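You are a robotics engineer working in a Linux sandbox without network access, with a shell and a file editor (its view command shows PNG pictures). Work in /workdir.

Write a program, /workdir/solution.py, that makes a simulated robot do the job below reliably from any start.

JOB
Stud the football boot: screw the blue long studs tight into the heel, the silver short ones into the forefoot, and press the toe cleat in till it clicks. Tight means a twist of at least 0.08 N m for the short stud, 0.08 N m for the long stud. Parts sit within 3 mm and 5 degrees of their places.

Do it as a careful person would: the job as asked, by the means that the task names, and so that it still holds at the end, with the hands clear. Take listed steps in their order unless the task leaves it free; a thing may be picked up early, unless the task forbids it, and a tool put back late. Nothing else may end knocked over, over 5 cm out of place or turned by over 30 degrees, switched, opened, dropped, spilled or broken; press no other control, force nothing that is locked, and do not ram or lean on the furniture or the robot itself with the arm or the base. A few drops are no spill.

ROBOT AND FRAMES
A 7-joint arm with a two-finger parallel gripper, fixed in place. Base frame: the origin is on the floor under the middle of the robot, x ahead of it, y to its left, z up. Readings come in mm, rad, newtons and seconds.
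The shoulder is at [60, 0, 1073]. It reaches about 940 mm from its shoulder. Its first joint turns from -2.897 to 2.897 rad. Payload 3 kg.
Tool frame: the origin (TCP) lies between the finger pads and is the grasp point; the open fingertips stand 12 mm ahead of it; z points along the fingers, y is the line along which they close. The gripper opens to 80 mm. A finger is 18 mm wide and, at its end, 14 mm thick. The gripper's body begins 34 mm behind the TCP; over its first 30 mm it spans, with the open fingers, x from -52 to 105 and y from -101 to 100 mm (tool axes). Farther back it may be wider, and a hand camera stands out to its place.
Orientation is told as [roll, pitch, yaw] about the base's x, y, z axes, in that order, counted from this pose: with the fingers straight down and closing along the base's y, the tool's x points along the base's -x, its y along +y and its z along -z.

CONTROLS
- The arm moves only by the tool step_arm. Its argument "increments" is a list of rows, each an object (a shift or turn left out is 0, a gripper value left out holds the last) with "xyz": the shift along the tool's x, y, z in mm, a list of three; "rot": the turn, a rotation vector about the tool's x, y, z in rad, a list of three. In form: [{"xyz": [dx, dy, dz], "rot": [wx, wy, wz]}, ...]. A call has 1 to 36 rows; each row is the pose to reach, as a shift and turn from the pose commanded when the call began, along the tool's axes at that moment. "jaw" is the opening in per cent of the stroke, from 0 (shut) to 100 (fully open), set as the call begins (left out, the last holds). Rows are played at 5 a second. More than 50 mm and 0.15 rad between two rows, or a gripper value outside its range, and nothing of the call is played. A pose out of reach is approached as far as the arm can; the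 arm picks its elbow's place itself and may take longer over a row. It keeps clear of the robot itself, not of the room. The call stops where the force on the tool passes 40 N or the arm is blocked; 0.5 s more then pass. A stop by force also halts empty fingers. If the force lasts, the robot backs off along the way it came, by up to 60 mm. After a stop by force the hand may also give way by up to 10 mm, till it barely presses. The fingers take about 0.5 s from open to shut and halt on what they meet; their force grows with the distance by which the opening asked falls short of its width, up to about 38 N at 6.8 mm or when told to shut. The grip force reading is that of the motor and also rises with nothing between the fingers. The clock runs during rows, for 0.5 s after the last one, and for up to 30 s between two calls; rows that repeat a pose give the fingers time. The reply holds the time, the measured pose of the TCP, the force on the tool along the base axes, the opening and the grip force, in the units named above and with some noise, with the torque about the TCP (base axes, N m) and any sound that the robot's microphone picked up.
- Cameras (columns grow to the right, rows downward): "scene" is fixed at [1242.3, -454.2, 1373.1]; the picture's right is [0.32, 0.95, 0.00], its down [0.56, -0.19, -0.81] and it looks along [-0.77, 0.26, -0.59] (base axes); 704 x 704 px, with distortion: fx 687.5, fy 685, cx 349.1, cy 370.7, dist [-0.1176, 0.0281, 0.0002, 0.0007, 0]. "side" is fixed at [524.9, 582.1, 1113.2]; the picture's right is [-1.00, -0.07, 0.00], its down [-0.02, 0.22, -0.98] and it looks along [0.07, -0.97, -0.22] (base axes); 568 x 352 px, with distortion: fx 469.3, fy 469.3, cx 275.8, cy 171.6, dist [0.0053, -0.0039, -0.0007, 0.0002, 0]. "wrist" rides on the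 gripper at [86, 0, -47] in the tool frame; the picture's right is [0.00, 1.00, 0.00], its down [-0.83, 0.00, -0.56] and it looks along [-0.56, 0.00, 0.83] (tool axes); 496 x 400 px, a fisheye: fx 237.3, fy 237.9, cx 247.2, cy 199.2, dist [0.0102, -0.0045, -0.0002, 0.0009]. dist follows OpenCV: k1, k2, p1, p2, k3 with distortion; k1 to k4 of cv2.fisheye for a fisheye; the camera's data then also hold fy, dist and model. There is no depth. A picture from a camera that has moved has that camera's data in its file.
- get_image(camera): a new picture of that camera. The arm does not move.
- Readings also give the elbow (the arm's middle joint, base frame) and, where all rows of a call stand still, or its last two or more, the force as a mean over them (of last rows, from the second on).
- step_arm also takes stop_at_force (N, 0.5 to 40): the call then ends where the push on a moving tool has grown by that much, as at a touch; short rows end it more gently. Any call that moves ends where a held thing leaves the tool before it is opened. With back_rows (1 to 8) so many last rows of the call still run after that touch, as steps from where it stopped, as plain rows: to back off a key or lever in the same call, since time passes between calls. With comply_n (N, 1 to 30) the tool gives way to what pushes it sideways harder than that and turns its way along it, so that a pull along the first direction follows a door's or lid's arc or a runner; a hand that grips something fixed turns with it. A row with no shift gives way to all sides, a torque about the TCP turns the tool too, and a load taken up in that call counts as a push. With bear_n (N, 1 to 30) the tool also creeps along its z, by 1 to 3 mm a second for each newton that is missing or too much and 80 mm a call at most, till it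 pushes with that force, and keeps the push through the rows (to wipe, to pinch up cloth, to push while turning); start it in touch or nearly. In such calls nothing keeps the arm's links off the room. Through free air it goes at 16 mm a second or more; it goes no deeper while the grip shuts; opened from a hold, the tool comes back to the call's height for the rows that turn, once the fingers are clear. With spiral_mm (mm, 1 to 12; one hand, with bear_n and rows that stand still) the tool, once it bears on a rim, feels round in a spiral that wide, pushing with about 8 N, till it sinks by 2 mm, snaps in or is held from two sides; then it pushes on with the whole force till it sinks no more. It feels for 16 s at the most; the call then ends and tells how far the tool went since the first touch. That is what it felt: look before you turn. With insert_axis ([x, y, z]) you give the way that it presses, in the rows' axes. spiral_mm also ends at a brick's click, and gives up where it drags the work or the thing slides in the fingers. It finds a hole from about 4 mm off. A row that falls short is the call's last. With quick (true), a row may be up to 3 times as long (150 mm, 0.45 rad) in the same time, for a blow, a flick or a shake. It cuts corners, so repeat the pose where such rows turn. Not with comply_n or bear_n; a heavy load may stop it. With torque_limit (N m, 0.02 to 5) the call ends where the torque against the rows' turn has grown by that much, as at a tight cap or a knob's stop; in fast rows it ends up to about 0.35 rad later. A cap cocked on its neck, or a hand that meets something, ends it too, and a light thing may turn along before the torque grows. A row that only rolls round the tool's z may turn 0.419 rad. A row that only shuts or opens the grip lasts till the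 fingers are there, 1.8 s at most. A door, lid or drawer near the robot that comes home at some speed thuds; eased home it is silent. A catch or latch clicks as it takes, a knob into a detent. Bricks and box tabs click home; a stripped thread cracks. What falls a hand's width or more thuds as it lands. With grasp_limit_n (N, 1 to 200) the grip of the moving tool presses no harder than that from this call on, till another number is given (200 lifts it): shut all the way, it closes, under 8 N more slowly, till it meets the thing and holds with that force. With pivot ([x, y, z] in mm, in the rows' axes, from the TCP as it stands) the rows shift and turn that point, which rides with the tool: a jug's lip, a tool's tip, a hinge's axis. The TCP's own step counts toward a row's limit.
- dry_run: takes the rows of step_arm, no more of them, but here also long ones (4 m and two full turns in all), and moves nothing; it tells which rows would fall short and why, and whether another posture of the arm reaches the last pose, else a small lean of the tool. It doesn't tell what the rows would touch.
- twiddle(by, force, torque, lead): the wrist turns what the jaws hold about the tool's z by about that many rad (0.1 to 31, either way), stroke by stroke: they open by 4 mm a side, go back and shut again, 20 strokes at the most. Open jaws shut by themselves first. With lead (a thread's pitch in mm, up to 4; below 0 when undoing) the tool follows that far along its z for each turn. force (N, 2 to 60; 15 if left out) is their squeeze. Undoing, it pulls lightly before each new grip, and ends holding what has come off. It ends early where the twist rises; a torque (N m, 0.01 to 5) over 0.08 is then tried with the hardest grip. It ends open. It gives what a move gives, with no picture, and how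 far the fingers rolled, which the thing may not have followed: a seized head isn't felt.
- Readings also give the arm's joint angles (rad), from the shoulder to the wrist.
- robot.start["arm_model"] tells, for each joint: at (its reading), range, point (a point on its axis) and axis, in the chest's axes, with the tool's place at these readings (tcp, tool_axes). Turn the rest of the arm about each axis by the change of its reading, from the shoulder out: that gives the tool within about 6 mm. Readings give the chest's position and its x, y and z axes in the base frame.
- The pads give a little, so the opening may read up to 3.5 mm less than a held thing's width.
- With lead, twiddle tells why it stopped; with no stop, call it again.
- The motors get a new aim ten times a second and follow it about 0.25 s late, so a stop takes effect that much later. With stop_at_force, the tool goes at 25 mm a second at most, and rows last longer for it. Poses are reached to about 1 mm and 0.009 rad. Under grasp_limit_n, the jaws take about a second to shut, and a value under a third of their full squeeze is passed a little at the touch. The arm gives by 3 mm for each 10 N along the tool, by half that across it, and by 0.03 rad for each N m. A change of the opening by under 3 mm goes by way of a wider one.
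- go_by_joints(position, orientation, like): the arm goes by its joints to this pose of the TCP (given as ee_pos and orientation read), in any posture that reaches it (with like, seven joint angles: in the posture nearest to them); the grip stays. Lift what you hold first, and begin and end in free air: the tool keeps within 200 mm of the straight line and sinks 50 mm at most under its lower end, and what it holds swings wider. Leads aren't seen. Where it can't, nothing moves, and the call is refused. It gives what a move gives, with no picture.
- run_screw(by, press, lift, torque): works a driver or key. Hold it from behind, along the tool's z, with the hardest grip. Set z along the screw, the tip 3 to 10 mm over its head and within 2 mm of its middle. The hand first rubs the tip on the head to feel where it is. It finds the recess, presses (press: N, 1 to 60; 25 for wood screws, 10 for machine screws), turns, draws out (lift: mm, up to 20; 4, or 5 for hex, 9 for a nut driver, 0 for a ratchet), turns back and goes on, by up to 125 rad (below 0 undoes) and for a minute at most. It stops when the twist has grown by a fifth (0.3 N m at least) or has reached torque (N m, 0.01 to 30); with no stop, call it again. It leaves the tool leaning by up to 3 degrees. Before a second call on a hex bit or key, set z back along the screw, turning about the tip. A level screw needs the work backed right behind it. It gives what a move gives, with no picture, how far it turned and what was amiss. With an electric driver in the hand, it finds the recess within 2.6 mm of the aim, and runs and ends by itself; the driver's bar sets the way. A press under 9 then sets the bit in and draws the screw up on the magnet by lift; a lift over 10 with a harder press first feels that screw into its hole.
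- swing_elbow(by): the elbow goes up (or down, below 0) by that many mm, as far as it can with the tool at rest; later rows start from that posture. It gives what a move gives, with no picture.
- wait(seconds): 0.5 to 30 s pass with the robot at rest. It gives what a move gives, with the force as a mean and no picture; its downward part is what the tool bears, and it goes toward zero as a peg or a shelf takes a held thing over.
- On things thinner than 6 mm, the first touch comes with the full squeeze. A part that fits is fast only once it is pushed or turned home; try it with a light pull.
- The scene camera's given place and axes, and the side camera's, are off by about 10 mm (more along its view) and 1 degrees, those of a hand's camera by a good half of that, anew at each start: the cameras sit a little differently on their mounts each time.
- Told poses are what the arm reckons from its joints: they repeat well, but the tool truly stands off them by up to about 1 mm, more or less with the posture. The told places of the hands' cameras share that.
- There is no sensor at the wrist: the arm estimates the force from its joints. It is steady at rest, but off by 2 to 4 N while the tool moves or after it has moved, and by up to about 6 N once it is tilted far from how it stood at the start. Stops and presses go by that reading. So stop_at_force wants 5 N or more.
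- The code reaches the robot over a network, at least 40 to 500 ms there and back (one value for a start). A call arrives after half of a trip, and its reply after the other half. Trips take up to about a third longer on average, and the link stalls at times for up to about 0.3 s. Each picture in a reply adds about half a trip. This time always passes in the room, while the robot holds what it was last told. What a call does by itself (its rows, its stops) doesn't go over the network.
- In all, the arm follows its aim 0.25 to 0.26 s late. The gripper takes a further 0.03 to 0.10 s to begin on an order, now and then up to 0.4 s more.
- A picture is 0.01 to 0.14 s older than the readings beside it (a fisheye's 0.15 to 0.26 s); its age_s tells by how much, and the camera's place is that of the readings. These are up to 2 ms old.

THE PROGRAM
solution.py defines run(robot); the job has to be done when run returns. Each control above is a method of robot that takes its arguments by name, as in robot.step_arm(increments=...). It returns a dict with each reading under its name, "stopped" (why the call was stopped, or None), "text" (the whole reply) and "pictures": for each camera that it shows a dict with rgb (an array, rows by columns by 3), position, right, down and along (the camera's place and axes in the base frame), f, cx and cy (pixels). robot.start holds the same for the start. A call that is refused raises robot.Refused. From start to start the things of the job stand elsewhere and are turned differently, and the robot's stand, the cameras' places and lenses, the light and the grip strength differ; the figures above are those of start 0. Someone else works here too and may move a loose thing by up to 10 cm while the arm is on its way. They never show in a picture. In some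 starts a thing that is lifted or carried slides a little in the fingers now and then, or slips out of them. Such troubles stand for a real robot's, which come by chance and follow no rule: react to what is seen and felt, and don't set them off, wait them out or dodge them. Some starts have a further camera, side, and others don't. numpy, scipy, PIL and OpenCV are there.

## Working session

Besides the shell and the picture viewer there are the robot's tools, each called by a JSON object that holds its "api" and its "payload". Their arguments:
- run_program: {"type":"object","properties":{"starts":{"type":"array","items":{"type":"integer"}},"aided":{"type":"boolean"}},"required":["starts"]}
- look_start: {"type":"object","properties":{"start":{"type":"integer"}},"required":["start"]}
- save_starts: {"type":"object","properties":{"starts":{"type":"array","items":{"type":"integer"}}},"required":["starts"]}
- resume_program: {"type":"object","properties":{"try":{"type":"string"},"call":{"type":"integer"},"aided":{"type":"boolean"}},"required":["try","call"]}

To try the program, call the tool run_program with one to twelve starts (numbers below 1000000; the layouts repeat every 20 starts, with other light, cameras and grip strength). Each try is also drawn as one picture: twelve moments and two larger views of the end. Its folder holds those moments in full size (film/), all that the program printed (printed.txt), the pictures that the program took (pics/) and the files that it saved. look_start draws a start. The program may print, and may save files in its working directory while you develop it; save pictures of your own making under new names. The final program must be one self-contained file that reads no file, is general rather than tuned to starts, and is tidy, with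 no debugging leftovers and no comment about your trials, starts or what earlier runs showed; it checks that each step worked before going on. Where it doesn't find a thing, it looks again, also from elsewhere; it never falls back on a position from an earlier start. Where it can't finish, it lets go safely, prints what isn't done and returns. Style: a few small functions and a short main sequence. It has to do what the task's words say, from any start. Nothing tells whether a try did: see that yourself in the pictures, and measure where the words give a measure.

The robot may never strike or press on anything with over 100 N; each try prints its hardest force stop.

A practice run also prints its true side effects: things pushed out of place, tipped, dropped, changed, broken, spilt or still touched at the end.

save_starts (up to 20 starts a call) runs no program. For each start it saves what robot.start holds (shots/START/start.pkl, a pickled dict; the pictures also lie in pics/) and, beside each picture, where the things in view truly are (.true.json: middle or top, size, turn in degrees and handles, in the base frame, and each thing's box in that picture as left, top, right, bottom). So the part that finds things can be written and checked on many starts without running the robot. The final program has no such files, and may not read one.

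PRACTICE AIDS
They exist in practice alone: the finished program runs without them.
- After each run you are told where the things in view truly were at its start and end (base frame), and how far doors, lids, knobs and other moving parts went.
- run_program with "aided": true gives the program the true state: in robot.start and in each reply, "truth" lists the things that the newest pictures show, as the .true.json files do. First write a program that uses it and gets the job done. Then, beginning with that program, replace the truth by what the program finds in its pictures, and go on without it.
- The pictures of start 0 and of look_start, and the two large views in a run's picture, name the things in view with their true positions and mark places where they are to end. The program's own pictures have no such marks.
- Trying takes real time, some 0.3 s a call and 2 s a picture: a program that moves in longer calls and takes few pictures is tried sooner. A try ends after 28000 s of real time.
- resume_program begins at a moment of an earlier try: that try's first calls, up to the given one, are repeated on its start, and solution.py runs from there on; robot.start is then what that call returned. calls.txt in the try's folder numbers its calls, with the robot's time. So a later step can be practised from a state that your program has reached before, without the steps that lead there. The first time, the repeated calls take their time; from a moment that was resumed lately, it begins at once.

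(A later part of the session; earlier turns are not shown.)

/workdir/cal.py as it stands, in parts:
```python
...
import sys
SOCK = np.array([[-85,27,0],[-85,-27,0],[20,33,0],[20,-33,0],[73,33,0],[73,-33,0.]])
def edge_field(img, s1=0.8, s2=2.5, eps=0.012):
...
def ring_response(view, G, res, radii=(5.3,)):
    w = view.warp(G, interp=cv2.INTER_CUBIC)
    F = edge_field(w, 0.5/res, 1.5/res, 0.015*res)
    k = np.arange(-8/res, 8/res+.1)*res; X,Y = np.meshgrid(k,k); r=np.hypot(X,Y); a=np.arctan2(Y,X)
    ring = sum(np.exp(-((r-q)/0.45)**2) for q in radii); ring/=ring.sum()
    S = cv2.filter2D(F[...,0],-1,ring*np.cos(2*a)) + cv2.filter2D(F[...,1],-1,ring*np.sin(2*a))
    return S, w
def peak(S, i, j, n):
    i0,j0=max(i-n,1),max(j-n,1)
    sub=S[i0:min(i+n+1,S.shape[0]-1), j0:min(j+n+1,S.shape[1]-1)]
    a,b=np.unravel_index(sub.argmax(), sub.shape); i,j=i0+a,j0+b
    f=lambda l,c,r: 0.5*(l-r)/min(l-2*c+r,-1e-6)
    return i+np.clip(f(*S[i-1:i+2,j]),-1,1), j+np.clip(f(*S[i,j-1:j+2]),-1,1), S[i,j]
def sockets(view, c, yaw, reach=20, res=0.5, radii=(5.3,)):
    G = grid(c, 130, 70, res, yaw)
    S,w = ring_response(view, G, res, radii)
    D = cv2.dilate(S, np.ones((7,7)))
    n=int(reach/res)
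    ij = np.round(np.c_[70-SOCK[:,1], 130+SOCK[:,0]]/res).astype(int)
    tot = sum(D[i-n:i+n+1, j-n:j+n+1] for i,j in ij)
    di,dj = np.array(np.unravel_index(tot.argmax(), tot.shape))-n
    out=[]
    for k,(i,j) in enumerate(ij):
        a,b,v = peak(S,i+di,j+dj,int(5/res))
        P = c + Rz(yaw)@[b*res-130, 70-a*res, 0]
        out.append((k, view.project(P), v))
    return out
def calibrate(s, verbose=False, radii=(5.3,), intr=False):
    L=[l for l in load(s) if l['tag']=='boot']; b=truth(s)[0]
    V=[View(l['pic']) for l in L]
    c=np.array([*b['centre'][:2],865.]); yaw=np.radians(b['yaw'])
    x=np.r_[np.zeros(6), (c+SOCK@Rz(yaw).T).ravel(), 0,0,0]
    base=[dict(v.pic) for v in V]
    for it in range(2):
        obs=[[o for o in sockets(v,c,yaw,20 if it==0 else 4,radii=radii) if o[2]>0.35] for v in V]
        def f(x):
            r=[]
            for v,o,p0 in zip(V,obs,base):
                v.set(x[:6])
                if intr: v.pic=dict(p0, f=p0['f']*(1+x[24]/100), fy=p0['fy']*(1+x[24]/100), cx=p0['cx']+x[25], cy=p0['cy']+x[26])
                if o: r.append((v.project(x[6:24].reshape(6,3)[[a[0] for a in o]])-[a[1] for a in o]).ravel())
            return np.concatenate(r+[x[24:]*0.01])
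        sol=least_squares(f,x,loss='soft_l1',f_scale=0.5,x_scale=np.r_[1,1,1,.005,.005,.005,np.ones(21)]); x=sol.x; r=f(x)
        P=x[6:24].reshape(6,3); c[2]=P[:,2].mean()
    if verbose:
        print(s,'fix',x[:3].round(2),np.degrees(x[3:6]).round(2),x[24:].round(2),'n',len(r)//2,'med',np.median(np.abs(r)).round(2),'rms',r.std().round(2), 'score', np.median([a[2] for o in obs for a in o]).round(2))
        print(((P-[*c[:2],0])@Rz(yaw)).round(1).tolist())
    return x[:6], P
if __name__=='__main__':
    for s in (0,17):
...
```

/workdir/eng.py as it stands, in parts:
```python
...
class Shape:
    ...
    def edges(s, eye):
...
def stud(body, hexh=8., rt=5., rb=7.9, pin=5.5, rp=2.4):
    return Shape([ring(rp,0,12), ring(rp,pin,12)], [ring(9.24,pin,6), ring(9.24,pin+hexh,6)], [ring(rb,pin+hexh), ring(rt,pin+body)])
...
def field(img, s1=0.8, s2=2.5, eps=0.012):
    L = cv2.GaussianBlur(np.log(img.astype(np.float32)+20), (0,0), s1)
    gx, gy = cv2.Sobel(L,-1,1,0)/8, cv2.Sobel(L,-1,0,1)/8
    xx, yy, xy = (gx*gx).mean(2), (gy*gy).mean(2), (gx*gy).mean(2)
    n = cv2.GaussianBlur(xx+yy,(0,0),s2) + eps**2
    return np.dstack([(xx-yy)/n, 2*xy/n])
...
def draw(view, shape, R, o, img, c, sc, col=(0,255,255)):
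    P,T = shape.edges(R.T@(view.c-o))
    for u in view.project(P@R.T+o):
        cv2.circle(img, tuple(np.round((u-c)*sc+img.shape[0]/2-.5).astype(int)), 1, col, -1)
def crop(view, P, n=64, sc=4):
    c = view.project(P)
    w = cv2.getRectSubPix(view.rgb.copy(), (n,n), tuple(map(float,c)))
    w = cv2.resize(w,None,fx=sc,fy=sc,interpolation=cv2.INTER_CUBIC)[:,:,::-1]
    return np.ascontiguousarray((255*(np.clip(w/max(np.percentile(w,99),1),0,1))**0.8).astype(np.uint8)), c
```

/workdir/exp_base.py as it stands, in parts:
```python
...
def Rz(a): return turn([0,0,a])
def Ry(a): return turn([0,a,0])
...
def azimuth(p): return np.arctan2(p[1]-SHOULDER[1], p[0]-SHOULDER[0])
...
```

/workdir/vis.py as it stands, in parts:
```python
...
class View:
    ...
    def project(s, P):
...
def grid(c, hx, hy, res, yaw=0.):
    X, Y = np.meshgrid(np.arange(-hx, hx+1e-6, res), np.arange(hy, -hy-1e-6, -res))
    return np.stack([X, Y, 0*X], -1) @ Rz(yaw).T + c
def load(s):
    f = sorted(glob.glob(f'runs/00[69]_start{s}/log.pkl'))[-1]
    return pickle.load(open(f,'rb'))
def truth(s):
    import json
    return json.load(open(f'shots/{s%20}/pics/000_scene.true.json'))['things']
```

View /workdir/v/a.png

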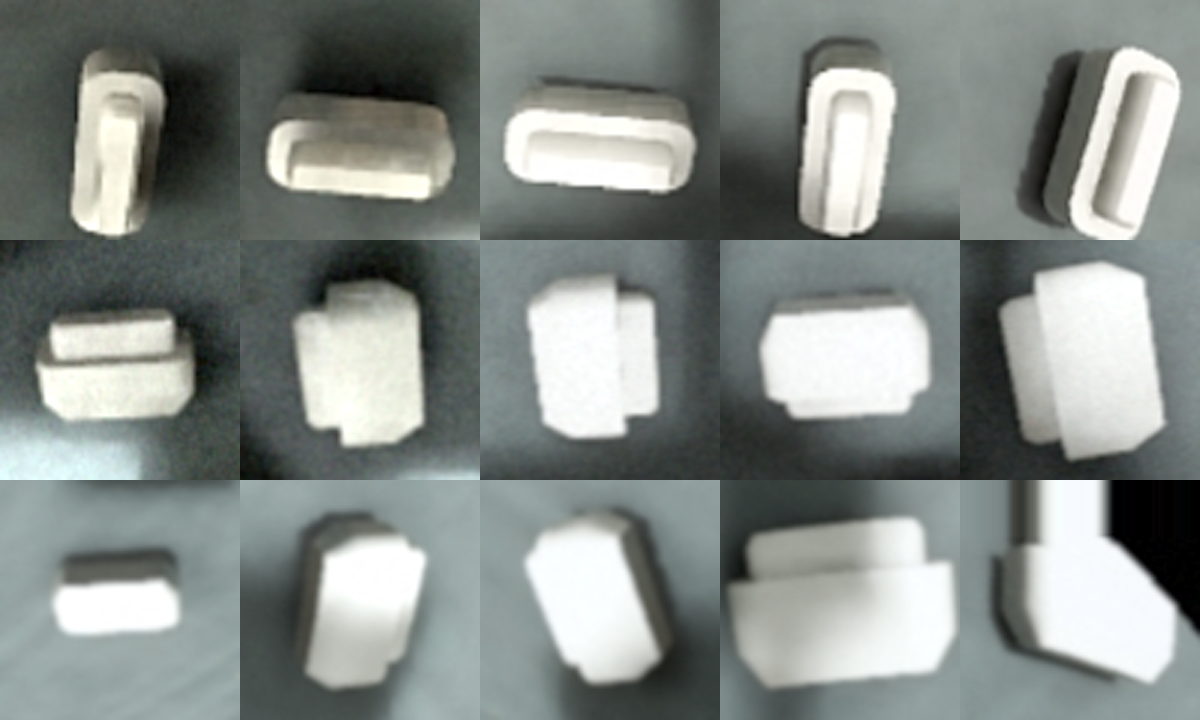

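```bash
cd /workdir
python3 - <<'E'
s=open('cal.py').read()
a=s.index('def sockets'); b=s.index('def calibrate')
s=s[:a]+'''def sockets(view, c, yaw, reach=20, res=0.5, radii=(5.3,)):
    G = grid(c, 150, 85, res, yaw)
    S,w = ring_response(view, G, res, radii)
    D = cv2.dilate(S, np.ones((9,9)))
    n=int(reach/res); best=(-1,)
    for sc in (np.arange(.84,1.19,.03) if reach>10 else [1]):
      for da in (np.radians([-6,-3,0,3,6]) if reach>10 else [0]):
        Q=sc*SOCK@Rz(da).T
        ij = np.round(np.c_[85-Q[:,1], 150+Q[:,0]]/res).astype(int)
        tot = sum(D[i-n:i+n+1, j-n:j+n+1] for i,j in ij)
        if tot.max()>best[0]: best=(tot.max(), ij+np.array(np.unravel_index(tot.argmax(), tot.shape))-n)
    out=[]
    for k,(i,j) in enumerate(best[1]):
        a,b,v = peak(S,i,j,int(3/res))
        P = c + Rz(yaw)@[b*res-150, 85-a*res, 0]
        out.append((k, view.project(P), v))
    return out
'''+s[b:]
s=s.replace('[[-85,27,0],[-85,-27,0],[20,33,0],[20,-33,0],[73,33,0],[73,-33,0.]]','[[-90.2,26.8,0],[-90.2,-26.8,0],[19,33,0],[19,-35,0],[73.2,37.4,0],[73.2,-32.8,0.]]').replace('20 if it==0','28 if it==0').replace('range(2):','range(3):')
open('cal.py','w').write(s)
E
cat > z.py <<'E'
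from cal import *
FX={}
for s in (0,17,13,15,16,6):
    fix,P=calibrate(s,True,(3.7,5.3))
    v=View([l for l in load(s) if l['tag']=='boot'][0]['pic'])
    fix[:3]+=v.A0.T@[0,0,865-P[:,2].mean()]
    FX[s]=fix
pickle.dump(FX,open('fix.pkl','wb'))
E
python3 z.py
cat > srch.py <<'E'
from eng import *
def slab(w,l,r,z): 
    a=(np.arange(16)+.5)*np.pi/8
    return np.c_[r*np.cos(a)+(w-r)*np.sign(np.cos(a)), r*np.sin(a)+(l-r)*np.sign(np.sin(a)), np.full(16,z)]
def cleat(tw=3,tl=11,th=7,bh=15,r=3.5,uw=3,ul=11):
    return Shape([slab(tw,tl,1.5,0), slab(tw,tl,1.5,th)], [slab(6,14,r,th), slab(6,14,r,bh), slab(uw,ul,.5,20)])
KINDS={'short':(stud(13),[0,40,90,122,180]),'long':(stud(18),[0,40,90,107,180]),'cleat':(cleat(),[0,90,180])}
def prep(v):
    if not hasattr(v,'F'): v.F=field(v.rgb); v.Fb=cv2.GaussianBlur(v.F,(0,0),0.8)
    return v
def sees(v,P):
    u=v.project(P); 
    return 22<u[1] and (u[1]<245 or abs(u[0]-247)<55 and u[1]<335) and np.hypot(u[0]-247,u[1]-199)<235
def place(shape,tilt,head,xy,floor):
    R=Rz(head)@Ry(np.radians(tilt)); mid=np.array([0,0,shape.V[:,2].max()/2])
    o=np.r_[xy-(R@mid)[:2], floor-(shape.V@R[2]).min()]
    return R,o
def match(shape,R,o,views,n,step,floor,coarse=False,beta=0.3):
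    g=np.arange(-n,n+1)*step; D=np.stack(np.meshgrid(g,g,indexing='ij'),-1).reshape(-1,2)
    tot=0; wsum=0
    for v in views:
        P,T=shape.edges(R.T@(v.c-o)); P=P@R.T+o; k=P[:,2]>floor-.2; P=P[k]; T=T[k]@R.T
        u=v.project(np.vstack([P-T/2,P+T/2,P.mean(0)+[[0,0,0],[1,0,0],[0,1,0]]])); m=len(P)
        t=u[m:2*m]-u[:m]; w=np.hypot(*t.T); a=2*np.arctan2(t[:,1],t[:,0])
        uv=((u[:m]+t/2)[None]+(D@(u[-2:]-u[-3]))[:,None]).astype(np.float32)
        F=cv2.remap(v.Fb if coarse else v.F,uv,None,cv2.INTER_LINEAR)
        S=(np.clip(-F[...,0]*np.cos(a)-F[...,1]*np.sin(a),-.5,1.6)-beta)@w
        S=S.reshape(2*n+1,-1)
        if not coarse: S=0.5*S+0.5*cv2.dilate(S,np.ones((3,3)))
        tot=tot+S; wsum+=w.sum()
    i=tot.argmax()
    return tot.flat[i], D[i], tot.flat[i]/wsum+beta
def search(kind,xy,views,floor=720,beta=0.3):
    shape,tilts=KINDS[kind]; out=[]
    for tilt in tilts:
        span=360 if tilt%180 else 180 if kind=='cleat' else 60
        c=[(match(shape,*place(shape,tilt,h,xy,floor),views,5,1.,floor,True,beta),h) for h in np.radians(np.arange(0,span,12))]
        (s,d,q),h0=max(c,key=lambda x:x[0][0])
        c=[(match(shape,*place(shape,tilt,h,xy+d,floor),views,4,.35,floor,False,beta),h) for h in h0+np.radians(np.arange(-9,10,3))]
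        (s,d2,q),h=max(c,key=lambda x:x[0][0])
        out.append((s,q,kind,tilt,h,xy+d+d2))
    return sorted(out,key=lambda x:-x[0])
if __name__=='__main__':
    import sys
    FX=pickle.load(open('fix.pkl','rb')); rng=np.random.default_rng(0)
    for s in FX:
        L=load(s)
        for i,t in enumerate(truth(s)[1:8]):
            if s==15 and i==5: continue
            kind={'short stud':'short','long stud':'long','toe cleat':'cleat'}[t['name']]
            c=np.array(t['centre']); floor=720 if c[2]<735 else 736 if kind=='cleat' else 730.5
            line=f"{s} {kind:5s} {t['tilt']:3d}"
            for tag in ('survey',f'part{i}'):
                V=[prep(v) for v in (View(l['pic'],FX[s]) for l in L if l['tag']==tag) if sees(v,c)]
                r=search(kind,c[:2]+rng.uniform(-3,3,2),V,floor)
                line+=f" | n{len(V)} {r[0][3]:3d}{' ' if r[0][3]==t['tilt'] else '!'} {r[0][0]:4.0f} q{r[0][1]:.2f} 2nd {r[1][3]:3d} {r[1][0]/r[0][0]:.2f} e{np.linalg.norm(r[0][5]-c[:2]):.1f} h{np.degrees(r[0][4]):.0f}"
            print(line,t['yaw'])
E
time python3 srch.py
```

```text
0 fix [0.14 5.99 2.71] [ 0.14  0.54 -0.28] [0. 0. 0.] n 59 med 0.35 rms 0.93 score 0.87
[[-89.6, 25.5, 862.6], [-89.7, -27.6, 862.6], [18.9, 31.7, 862.8], [18.9, -35.9, 863.4], [72.8, 36.0, 863.3], [72.9, -33.5, 863.6]]
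17 fix [-4.12  1.87  1.34] [-0.46  0.69  0.23] [0. 0. 0.] n 59 med 0.22 rms 0.42 score 0.98
[[-90.3, 26.0, 863.4], [-90.2, -26.9, 863.5], [18.1, 32.5, 863.6], [18.0, -35.1, 863.5], [72.0, 37.4, 863.6], [71.9, -32.6, 863.8]]
13 fix [-0.66 -1.27 12.55] [-0.52  0.42 -0.11] [0. 0. 0.] n 59 med 0.18 rms 0.3 score 1.07
[[-90.2, 26.7, 863.9], [-90.3, -26.2, 864.0], [17.8, 32.8, 864.2], [17.6, -34.6, 864.4], [72.0, 37.5, 864.0], [71.6, -32.4, 864.3]]
15 fix [1.72 2.37 3.93] [-0.39  0.55 -0.24] [0. 0. 0.] n 59 med 0.15 rms 0.98 score 0.91
[[-89.8, 26.0, 864.0], [-89.7, -27.5, 864.1], [18.9, 32.4, 863.7], [18.9, -35.6, 864.1], [73.6, 37.2, 863.4], [73.4, -33.2, 863.7]]
16 fix [-1.44  2.47 19.04] [-0.26  0.01 -0.18] [0. 0. 0.] n 57 med 0.27 rms 0.52 score 0.83
[[-90.7, 26.8, 863.4], [-90.1, -27.0, 863.9], [19.1, 33.5, 864.8], [19.4, -34.6, 864.5], [73.6, 38.7, 864.9], [73.8, -31.8, 864.6]]
6 fix [-0.99  1.56 -0.12] [ 0.01 -0.58  1.01] [0. 0. 0.] n 59 med 0.34 rms 0.67 score 0.96
[[-90.6, 29.1, 864.1], [-90.7, -24.9, 864.7], [19.7, 34.6, 864.7], [19.2, -34.0, 865.0], [74.3, 38.9, 864.7], [73.6, -32.0, 865.7]]
0 short   0 | n6   0   409 q0.76 2nd  40 0.75 e1.9 h0 | n4   0   594 q0.77 2nd 180 0.43 e2.2 h0 177.0
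0 short   0 | n6   0   453 q0.78 2nd  40 0.68 e2.3 h48 | n4   0   731 q0.84 2nd  40 0.43 e1.4 h48 46.0
0 short   0 | n6   0   330 q0.64 2nd  40 0.47 e2.0 h54 | n4   0   872 q0.90 2nd 180 0.33 e1.3 h30 -90.0
0 short 180 | n5  40!  531 q1.08 2nd   0 0.77 e3.7 h69 | n4   0!  625 q0.79 2nd 180 0.99 e2.8 h12 72.0
0 long    0 | n5   0   310 q0.77 2nd  40 0.73 e2.5 h21 | n4   0   732 q0.89 2nd  40 0.40 e1.2 h21 -158.0
0 long  107 | n6 107   473 q0.86 2nd  90 0.56 e2.2 h333 | n4 107   745 q0.93 2nd  90 0.37 e1.6 h333 -110.0
0 cleat   0 | n6 180!  684 q0.91 2nd   0 0.99 e2.4 h12 | n4   0   879 q0.87 2nd 180 0.74 e1.9 h15 14.0
17 short 180 | n5   0!  495 q1.02 2nd  40 0.82 e0.5 h54 | n4   0!  802 q0.90 2nd 180 0.90 e0.8 h-6 174.0
17 short 122 | n6   0!  169 q0.50 2nd  90 0.73 e6.3 h39 | n4 122   651 q0.85 2nd  40 0.23 e1.0 h159 -127.0
17 short 180 | n6   0!  638 q1.04 2nd  40 0.91 e1.3 h12 | n4   0!  770 q0.88 2nd 180 0.83 e1.1 h12 132.0
17 short  40 | n5   0!  127 q0.49 2nd  40 0.63 e2.3 h30 | n4  40   764 q0.91 2nd   0 0.53 e0.4 h159 93.0
17 long    0 | n6   0   346 q0.70 2nd  40 0.41 e1.5 h42 | n4   0   741 q0.92 2nd  40 0.32 e1.6 h39 99.0
17 long    0 | n5   0   346 q0.82 2nd  40 0.57 e1.3 h3 | n4   0   796 q0.96 2nd  40 0.24 e0.9 h6 -177.0
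17 cleat   0 | n6   0   770 q1.16 2nd 180 0.97 e1.0 h51 | n4   0  1274 q1.20 2nd 180 0.86 e0.8 h51 -128.0
13 short   0 | n6   0   430 q0.74 2nd  40 0.72 e1.2 h33 | n4   0   972 q0.96 2nd 180 0.50 e0.7 h36 156.0
13 short 122 | n6 122   212 q0.56 2nd  90 0.25 e0.3 h39 | n4 122   697 q0.83 2nd  40 0.24 e0.5 h39 -141.0
13 short   0 | n6   0   522 q0.85 2nd  40 0.74 e1.6 h33 | n4   0   962 q0.95 2nd 180 0.45 e0.8 h33 32.0
13 short   0 | n5   0   200 q0.58 2nd  40 0.75 e1.0 h57 | n4   0  1029 q0.99 2nd 180 0.45 e1.0 h45 -76.0
13 long  107 | n5 107   420 q0.88 2nd  90 0.60 e1.4 h135 | n2 107   436 q0.92 2nd  90 0.37 e1.0 h135 -44.0
13 long    0 | n6   0   409 q0.76 2nd  40 0.48 e0.6 h15 | n4   0   877 q0.96 2nd  40 0.30 e1.0 h33 32.0
13 cleat 180 | n5   0!  481 q1.02 2nd 180 0.93 e0.6 h99 | n4   0! 1204 q1.07 2nd 180 0.88 e0.7 h99 -81.0
15 short   0 | n6   0   366 q0.69 2nd  40 0.82 e2.7 h27 | n4   0   829 q0.90 2nd 180 0.40 e1.5 h24 -158.0
15 short   0 | n6   0   370 q0.70 2nd  40 0.84 e2.3 h18 | n4   0   817 q0.90 2nd 180 0.43 e1.2 h18 139.0
15 short   0 | n5   0   333 q0.73 2nd  40 0.66 e2.5 h48 | n4   0   762 q0.85 2nd 180 0.42 e2.3 h42 104.0
15 short   0 | n5  40!  252 q0.67 2nd   0 0.90 e4.5 h159 | n4   0   564 q0.75 2nd  40 0.27 e2.0 h30 -91.0
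15 long  107 | n6 107   407 q0.75 2nd  90 0.59 e1.4 h138 | n4 107   729 q0.85 2nd  90 0.29 e1.9 h138 139.0
15 cleat  90 | n6  90   538 q0.82 2nd   0 0.56 e1.7 h15 | n4  90   770 q0.86 2nd   0 0.33 e1.0 h15 139.0
16 short   0 | n5   0   325 q0.73 2nd  40 0.91 e1.6 h3 | n2   0   398 q0.80 2nd  40 0.62 e1.5 h3 -56.0
16 short   0 | n6   0   459 q0.74 2nd  40 0.46 e1.3 h15 | n4   0  1003 q0.89 2nd 180 0.41 e1.3 h48 -12.0
16 short   0 | n6   0   441 q0.73 2nd 180 0.31 e1.1 h18 | n4   0   970 q0.87 2nd 180 0.44 e0.5 h48 -12.0
16 short   0 | n3  40!  249 q0.83 2nd   0 0.83 e2.8 h6 | n3   0   611 q0.81 2nd  40 0.48 e1.4 h9 69.0
16 long    0 | n6   0   422 q0.74 2nd  40 0.36 e1.6 h36 | n4   0   838 q0.88 2nd  40 0.28 e0.4 h30 -92.0
16 long  107 | n6 107   475 q0.83 2nd  40 0.60 e0.5 h60 | n4 107   831 q0.87 2nd  90 0.31 e0.4 h60 60.0
16 cleat  90 | n5 180!  381 q0.78 2nd  90 0.98 e2.0 h39 | n4  90   584 q0.72 2nd   0 0.40 e0.4 h219 -171.0
6 short   0 | n5   0   350 q0.80 2nd  40 0.81 e3.4 h45 | n4   0   731 q0.85 2nd 180 0.34 e2.1 h51 110.0
6 short   0 | n6   0   430 q0.76 2nd  40 0.67 e0.9 h48 | n4   0   727 q0.84 2nd 180 0.34 e2.4 h51 -8.0
6 short   0 | n6   0   436 q0.75 2nd  40 0.42 e1.6 h33 | n4   0   811 q0.88 2nd 180 0.27 e1.8 h0 0.0
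6 short   0 | n6   0   284 q0.63 2nd  40 0.81 e1.2 h12 | n4   0   491 q0.69 2nd  40 0.28 e2.4 h6 72.0
6 long   90 | n6  40!  189 q0.53 2nd  90 0.80 e4.3 h294 | n4  90   513 q0.71 2nd 107 0.52 e2.3 h270 -97.0
6 long    0 | n6   0   285 q0.64 2nd  40 0.31 e0.4 h27 | n4   0   605 q0.80 2nd  40 0.19 e2.3 h-3 177.0
6 cleat   0 | n6   0   334 q0.65 2nd 180 0.99 e2.9 h0 | n4 180!  440 q0.57 2nd   0 0.96 e2.3 h0 0.0
real	0m48.385s
user	0m48.289s
sys	0m0.268s
```

```bash
cd /workdir; python3 - <<'E'
s=open('srch.py').read()
s=s.replace("""        uv=((u[:m]+t/2)[None]""","""        c=u[:m]+t/2; d2=((c[:,None]-c)**2).sum(-1)
        w=w/np.maximum(1,(np.exp(-d2/8)*np.maximum(np.cos(a[:,None]-a),0))@w/5.0)
        uv=((u[:m]+t/2)[None]""")
open('srch.py','w').write(s)
E
cat > z.py <<'E'
from srch import *
import srch
FX=pickle.load(open('fix.pkl','rb'))
def views(s,i):
    c=np.array(truth(s)[1+i]['centre'])
    V=[View(l['pic'],FX[s]) for l in load(s) if l['tag'].startswith('part')]
    return [prep(v) for v in sorted([v for v in V if sees(v,c)],key=lambda v:np.linalg.norm(v.c-c))[:7]],c
def fitgeo(make,x0,cases):
    C=[]
    for s,i,tilt,head,floor in cases:
        V,c=views(s,i); sh=make(*x0)
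        r=max([(match(sh,*place(sh,tilt,np.radians(head+d),c[:2],floor),V,7,.5,floor),d) for d in (-4,-2,0,2,4)],key=lambda x:x[0][0])
        C.append((V,tilt,np.radians(head+r[1]),c[:2]+r[0][1],floor))
    def f(x):
        sh=make(*x); t=0
        for V,tilt,h,xy,floor in C:
            R,o=place(sh,tilt,h,xy,floor)
            t+=sum(match(sh,R,o,[v],3,.25,floor,beta=.45)[0] for v in V)
        return t
    x=np.array(x0,float); best=f(x); print('start',best)
    for st in (1,.5,.25):
        for rep in range(2):
            for k in range(len(x)):
                for sg in (1,-1):
                    y=x.copy(); y[k]+=sg*st
                    try: v=f(y)
                    except Exception: continue
                    if v>best: best,x=v,y; break
    print(x,best)
def cl(tw,tl,th,bh,r,uw,ul,tb,tr): return Shape([slab(tw-tb,tl-tb,tr,0), slab(tw,tl,tr,1.2), slab(tw,tl,tr,th)], [slab(6,14,r,th), slab(6,14,r,bh), slab(uw,ul,.5,20)])
fitgeo(cl,[3,11,7,15,3.5,3,11,.5,1.5],[(0,6,0,14,736),(17,6,0,52,720),(13,6,180,99,720),(15,6,90,15,720),(16,6,90,219,720)])
fitgeo(lambda hexh,rt,rb,rp:stud(13,hexh,rt,rb,5.5,rp),[8,5,7.9,2.4],[(0,1,0,46,720),(17,0,180,54,720),(17,1,122,159,720),(17,3,40,159,720),(13,0,0,36,720),(13,1,122,39,720)])
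fitgeo(lambda hexh,rt,rb,rp:stud(18,hexh,rt,rb,5.5,rp),[8,5,7.9,2.4],[(0,4,0,22,720),(0,5,107,333,720),(16,5,107,60,720),(6,4,90,270,720),(13,5,0,32,720)])
E
time python3 z.py
```

```text
start 5693.789429192649
[ 2.75 11.    6.   14.75  3.25  3.25 11.    0.5   1.75] 6700.535782497876
start 5181.140486388664
[8.   5.   8.65 2.4 ] 5337.546137613612
start 4563.982331449867
[8.25 5.   7.65 2.4 ] 4608.710899077314
real	0m19.134s
user	0m18.892s
sys	0m0.408s
```

```bash
cd /workdir; python3 - <<'E'
s=open('srch.py').read()
s=s.replace("def cleat(tw=3,tl=11,th=7,bh=15,r=3.5,uw=3,ul=11):\n    return Shape([slab(tw,tl,1.5,0), slab(tw,tl,1.5,th)]","def cleat(tw=2.8,tl=11,th=6,bh=15,r=3.3,uw=3.2,ul=11):\n    return Shape([slab(tw-.6,tl-.6,1.5,0), slab(tw,tl,1.8,1.2), slab(tw,tl,1.8,th)]")
s=s.replace("beta=0.3","beta=0.45").replace("for tag in ('survey',f'part{i}')","for tag in (f'part{i}',)").replace("print(line,t['yaw'])","""az=azimuth(c); 
            if r[0][3]!=t['tilt'] or r[1][0]/r[0][0]>.5: print(line,t['yaw'])
            E.append((Rz(-az)[:2,:2]@(r[0][5]-c[:2])))
        print(s,'err radial,tang',np.mean(E,0).round(1),np.std(E,0).round(1))""").replace("        L=load(s)\n","        L=load(s); E=[]\n")
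open('srch.py','w').write(s)
E
python3 srch.py
cat > z.py <<'E'
from srch import *
FX=pickle.load(open('fix.pkl','rb'))
rows=[]
for s,i,tilt,floor in ((13,6,180,720),(17,6,0,720),(6,6,0,736),(16,6,90,720),(17,0,180,720)):
    c=np.array(truth(s)[1+i]['centre']); kind='cleat' if i==6 else 'short'
    V=[prep(View(l['pic'],FX[s])) for l in load(s) if l['tag']==f'part{i}']
    r=[x for x in search(kind,c[:2],V,floor) if x[3]==tilt][0]; sh=KINDS[kind][0]
    R,o=place(sh,tilt,r[4],r[5],floor); ims=[]
    for v in V:
        im,cc=crop(v,c,70,4); draw(v,sh,R,o,im,cc,4,(0,0,255)); ims.append(im)
    rows.append(np.hstack(ims))
cv2.imwrite('v/a.png',np.vstack(rows))
E
python3 z.py
```

```text
0 short 180 | n4 180   382 q0.90 2nd   0 0.52 e2.2 h12 72.0
0 err radial,tang [-0.8 -1.4] [0.3 0.4]
17 short 180 | n4 180   477 q1.00 2nd   0 0.62 e0.9 h-6 174.0
17 short 180 | n4 180   403 q0.91 2nd   0 0.66 e1.2 h12 132.0
17 cleat   0 | n4   0   774 q1.24 2nd 180 0.67 e0.8 h51 -128.0
17 err radial,tang [-0.8 -0.4] [0.4 0.3]
13 short   0 | n4   0   523 q0.99 2nd 180 0.62 e0.5 h36 156.0
13 short   0 | n4   0   496 q0.97 2nd 180 0.53 e0.9 h33 32.0
13 short   0 | n4   0   544 q1.01 2nd 180 0.56 e1.2 h45 -76.0
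13 cleat 180 | n4 180  1021 q1.17 2nd   0 0.58 e0.7 h99 -81.0
13 err radial,tang [-0.7 -0.4] [0.4 0.2]
15 err radial,tang [ 0.9 -1. ] [0.5 0.4]
16 short   0 | n2   0   211 q0.86 2nd 180 0.54 e1.5 h3 -56.0
16 err radial,tang [-0.4 -0.6] [0.5 0.3]
6 err radial,tang [1.4 1.3] [0.4 1. ]
```

View /workdir/v/a.png

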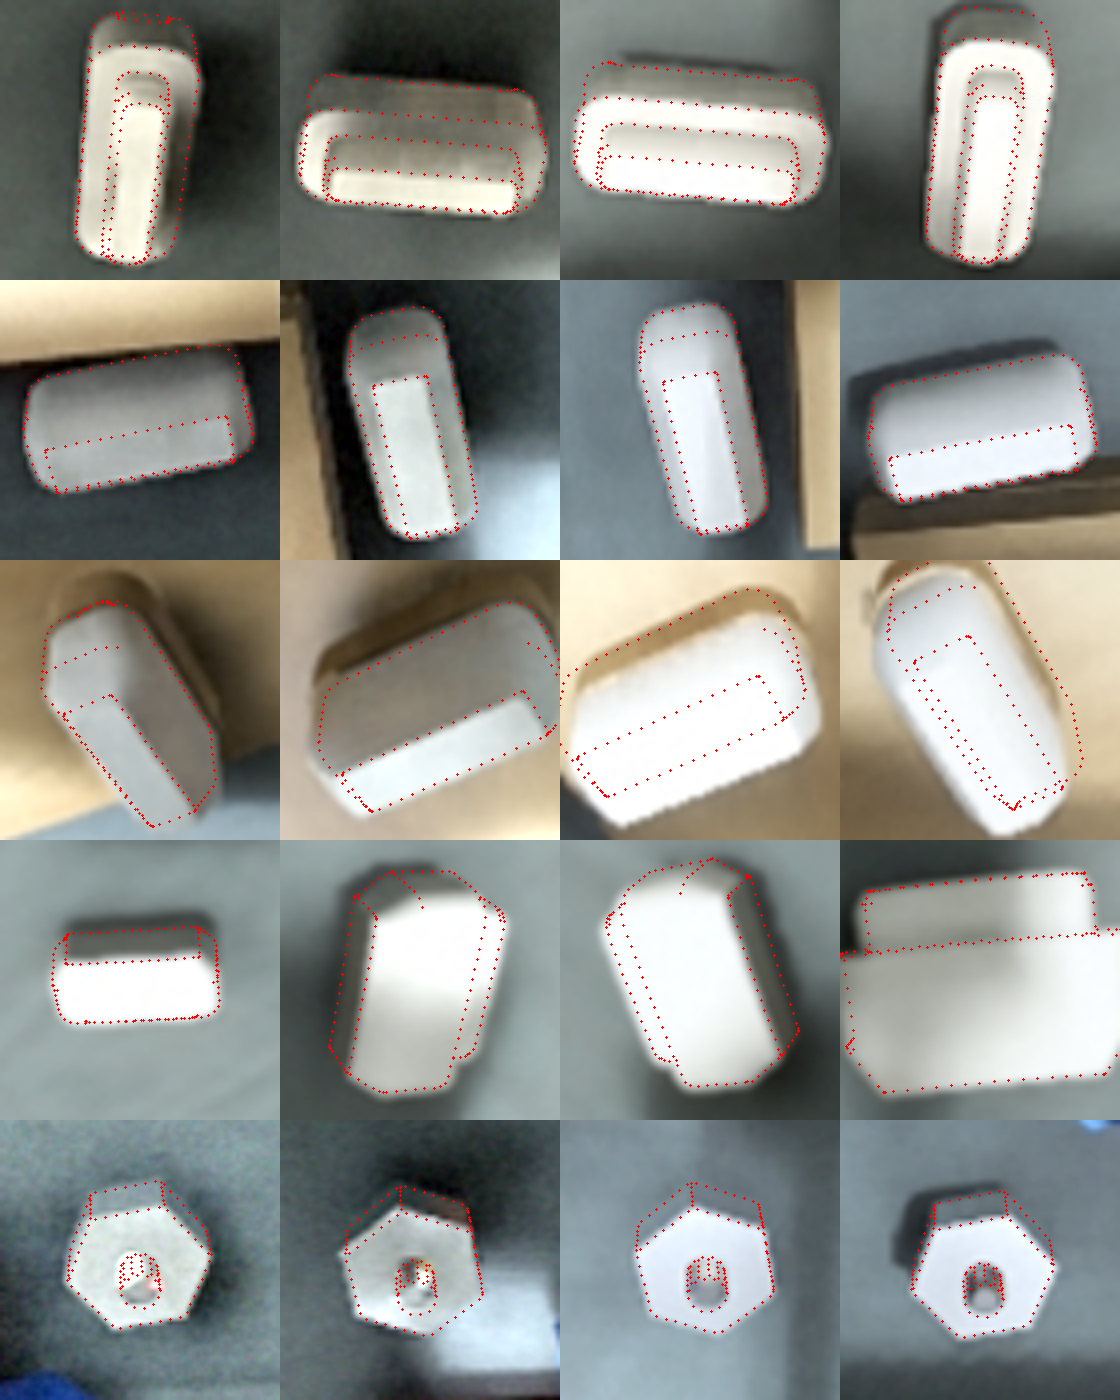

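```bash
cd /workdir && ls && cat head.py vis.py
```

```text
cal.py
eng.py
exp_base.py
fix.pkl
head.py
mont.py
pics
runs
shots
solution.py
srch.py
start0
v
vis.py
z.py
import numpy as np, cv2, pickle, time
from scipy.spatial.transform import Rotation as Rot
VERB = False
UP = np.array([0., 0., 1.])
R0 = np.diag([-1., 1., -1.])
SHOULDER = np.array([60., 0., 1073.])
def unit(v): return v / np.linalg.norm(v, axis=-1, keepdims=True)
def turn(v): return Rot.from_rotvec(v).as_matrix()
def Rz(a): return turn([0,0,a])
def Ry(a): return turn([0,a,0])
def Rx(a): return turn([a,0,0])
def tool(yaw, pitch=0.): return Rz(yaw) @ Ry(pitch) @ R0
def azimuth(p): return np.arctan2(p[1]-SHOULDER[1], p[0]-SHOULDER[0])
def split(p, R):
    """lean (rotation vector) and roll of the tool, counted from the arm's plane"""
    M = Rz(-azimuth(p)) @ R @ R0
    ax = np.cross(UP, M[:,2]); n = np.linalg.norm(ax)
    lean = ax / max(n,1e-9) * np.arctan2(n, M[2,2])
    N = turn(-lean) @ M
    roll = (np.arctan2(N[1,0], N[0,0]) + 2.356) % (2*np.pi) - 2.356
    return lean, roll
def join(p, lean, roll): return Rz(azimuth(p)) @ turn(lean) @ Rz(roll) @ R0
def posture(p, R):
    z = R[:,2]; q = p - 207.1*z; v = q - SHOULDER
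    d = unit(v - (v@z)*z); w = q - 88*d
    L = np.linalg.norm(w-SHOULDER); u = (w-SHOULDER)/L
    a = (326.6**2 - 392.8**2 + L*L)/(2*L); h = np.sqrt(max(326.6**2-a*a, 0))
    f = w - (SHOULDER + a*u + h*unit(-z + (z@u)*u))
    q6 = np.arctan2(f@d, f@z) - 0.211
    q7 = (np.arctan2(d@R[:,1], -d@R[:,0]) + 3.927) % (2*np.pi) - 3.927
    return w, SHOULDER + a*u + h*unit(UP - u[2]*u), L, q6, q7
def reachable(p, R, far=708):
    w, e, L, q6, q7 = posture(p, R)
    return L < far and q6 > -0.5 and -3.4 < q7 < 1.8
class Arm:
    def __init__(s, robot):
        s.robot = robot; s.r = robot.start; s.log=[]
    @property
    def p(s): return np.array(s.r['ee_pos'], float)
    @property
    def R(s): return Rot.from_euler('xyz', s.r['orientation']).as_matrix() @ R0
    def line(s, p0, Ra, p1, Rb, step=40.):
        (l0, r0), (l1, r1) = split(p0, Ra), split(p1, Rb)
        ang = np.linalg.norm(l1-l0) + abs(r1-r0) + abs(azimuth(p1)-azimuth(p0))
        n = int(max(np.ceil(np.linalg.norm(p1-p0)/step), np.ceil(ang/0.13), 1))
        return [(p0+(p1-p0)*t, join(p0+(p1-p0)*t, l0+(l1-l0)*t, r0+(r1-r0)*t)) for t in np.arange(1,n+1)/n]
    def play(s, poses, **kw):
        for k in range(0, len(poses), 22):
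            p, R = s.p, s.R
            rows = [dict(xyz=list(R.T@(q-p)), rot=list(Rot.from_matrix(R.T@Q).as_rotvec())) for q, Q in poses[k:k+22]]
            s.r = s.robot.step_arm(increments=rows, **kw)
            if s.r['stopped']: break
        return s.r
    def move(s, p, R=None, step=40., **kw):
        R = s.R if R is None else R
        p = np.array(p, float)
        s.play(s.line(s.p, s.R, p, R, step), **kw)
        if VERB or np.linalg.norm(s.p-p) > 4: print('move', np.round(p,1), 'err', np.round(s.p-p,2), 'rot', np.round(Rot.from_matrix(s.R @ R.T).as_rotvec(),4), (s.r['stopped'] or '')[:60], 'F', s.r['contact_force'], 'w', s.r['gripper_width'], 't', s.r['clock'])
        return s.r
    def shot(s, tag='', cam='wrist'):
        r = s.robot.get_image(camera=cam)
        s.log.append(dict(tag=tag, cam=cam, pic=r['pictures'][cam], p=s.p, R=s.R, width=s.r['gripper_width'], q=s.r['joint angles'], truth=r.get('truth')))
        return r
    def save(s):
        pickle.dump(s.log, open('log.pkl','wb'))
import numpy as np, cv2, pickle, glob
from head import *
class View:
    def __init__(s, pic, fix=None):
        s.pic = pic; s.rgb = pic['rgb']
        s.A0 = np.array([pic['right'], pic['down'], pic['along']], float).T
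        u,_,vt = np.linalg.svd(s.A0); s.A0 = u@vt
        s.c0 = np.array(pic['position'], float)
        s.set(np.zeros(6) if fix is None else fix)
    def set(s, fix):
        s.c = s.c0 + s.A0 @ fix[:3]; s.A = s.A0 @ turn(fix[3:6])
    def project(s, P):
        q = (P - s.c) @ s.A; k = s.pic['dist']
        r = np.hypot(q[...,0], q[...,1]) + 1e-9
        if s.pic['model'] == 'fisheye':
            t = np.arctan2(r, q[...,2]); t2 = t*t
            m = t*(1+t2*(k[0]+t2*(k[1]+t2*(k[2]+t2*k[3]))))/r
        else:
            t2 = np.minimum((r/np.maximum(q[...,2],1))**2, 1.5)
            m = (1+t2*(k[0]+t2*k[1]))/np.maximum(q[...,2],1)
        return np.stack([s.pic['f']*m*q[...,0]+s.pic['cx'], s.pic['fy']*m*q[...,1]+s.pic['cy']], -1)
    def warp(s, P, img=None, interp=cv2.INTER_LINEAR):
        uv = s.project(P).astype(np.float32)
        return cv2.remap(s.rgb if img is None else img, uv[...,0], uv[...,1], interp)
def grid(c, hx, hy, res, yaw=0.):
    X, Y = np.meshgrid(np.arange(-hx, hx+1e-6, res), np.arange(hy, -hy-1e-6, -res))
    return np.stack([X, Y, 0*X], -1) @ Rz(yaw).T + c
def load(s):
    f = sorted(glob.glob(f'runs/00[69]_start{s}/log.pkl'))[-1]
    return pickle.load(open(f,'rb'))
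def truth(s):
    import json
    return json.load(open(f'shots/{s%20}/pics/000_scene.true.json'))['things']
```

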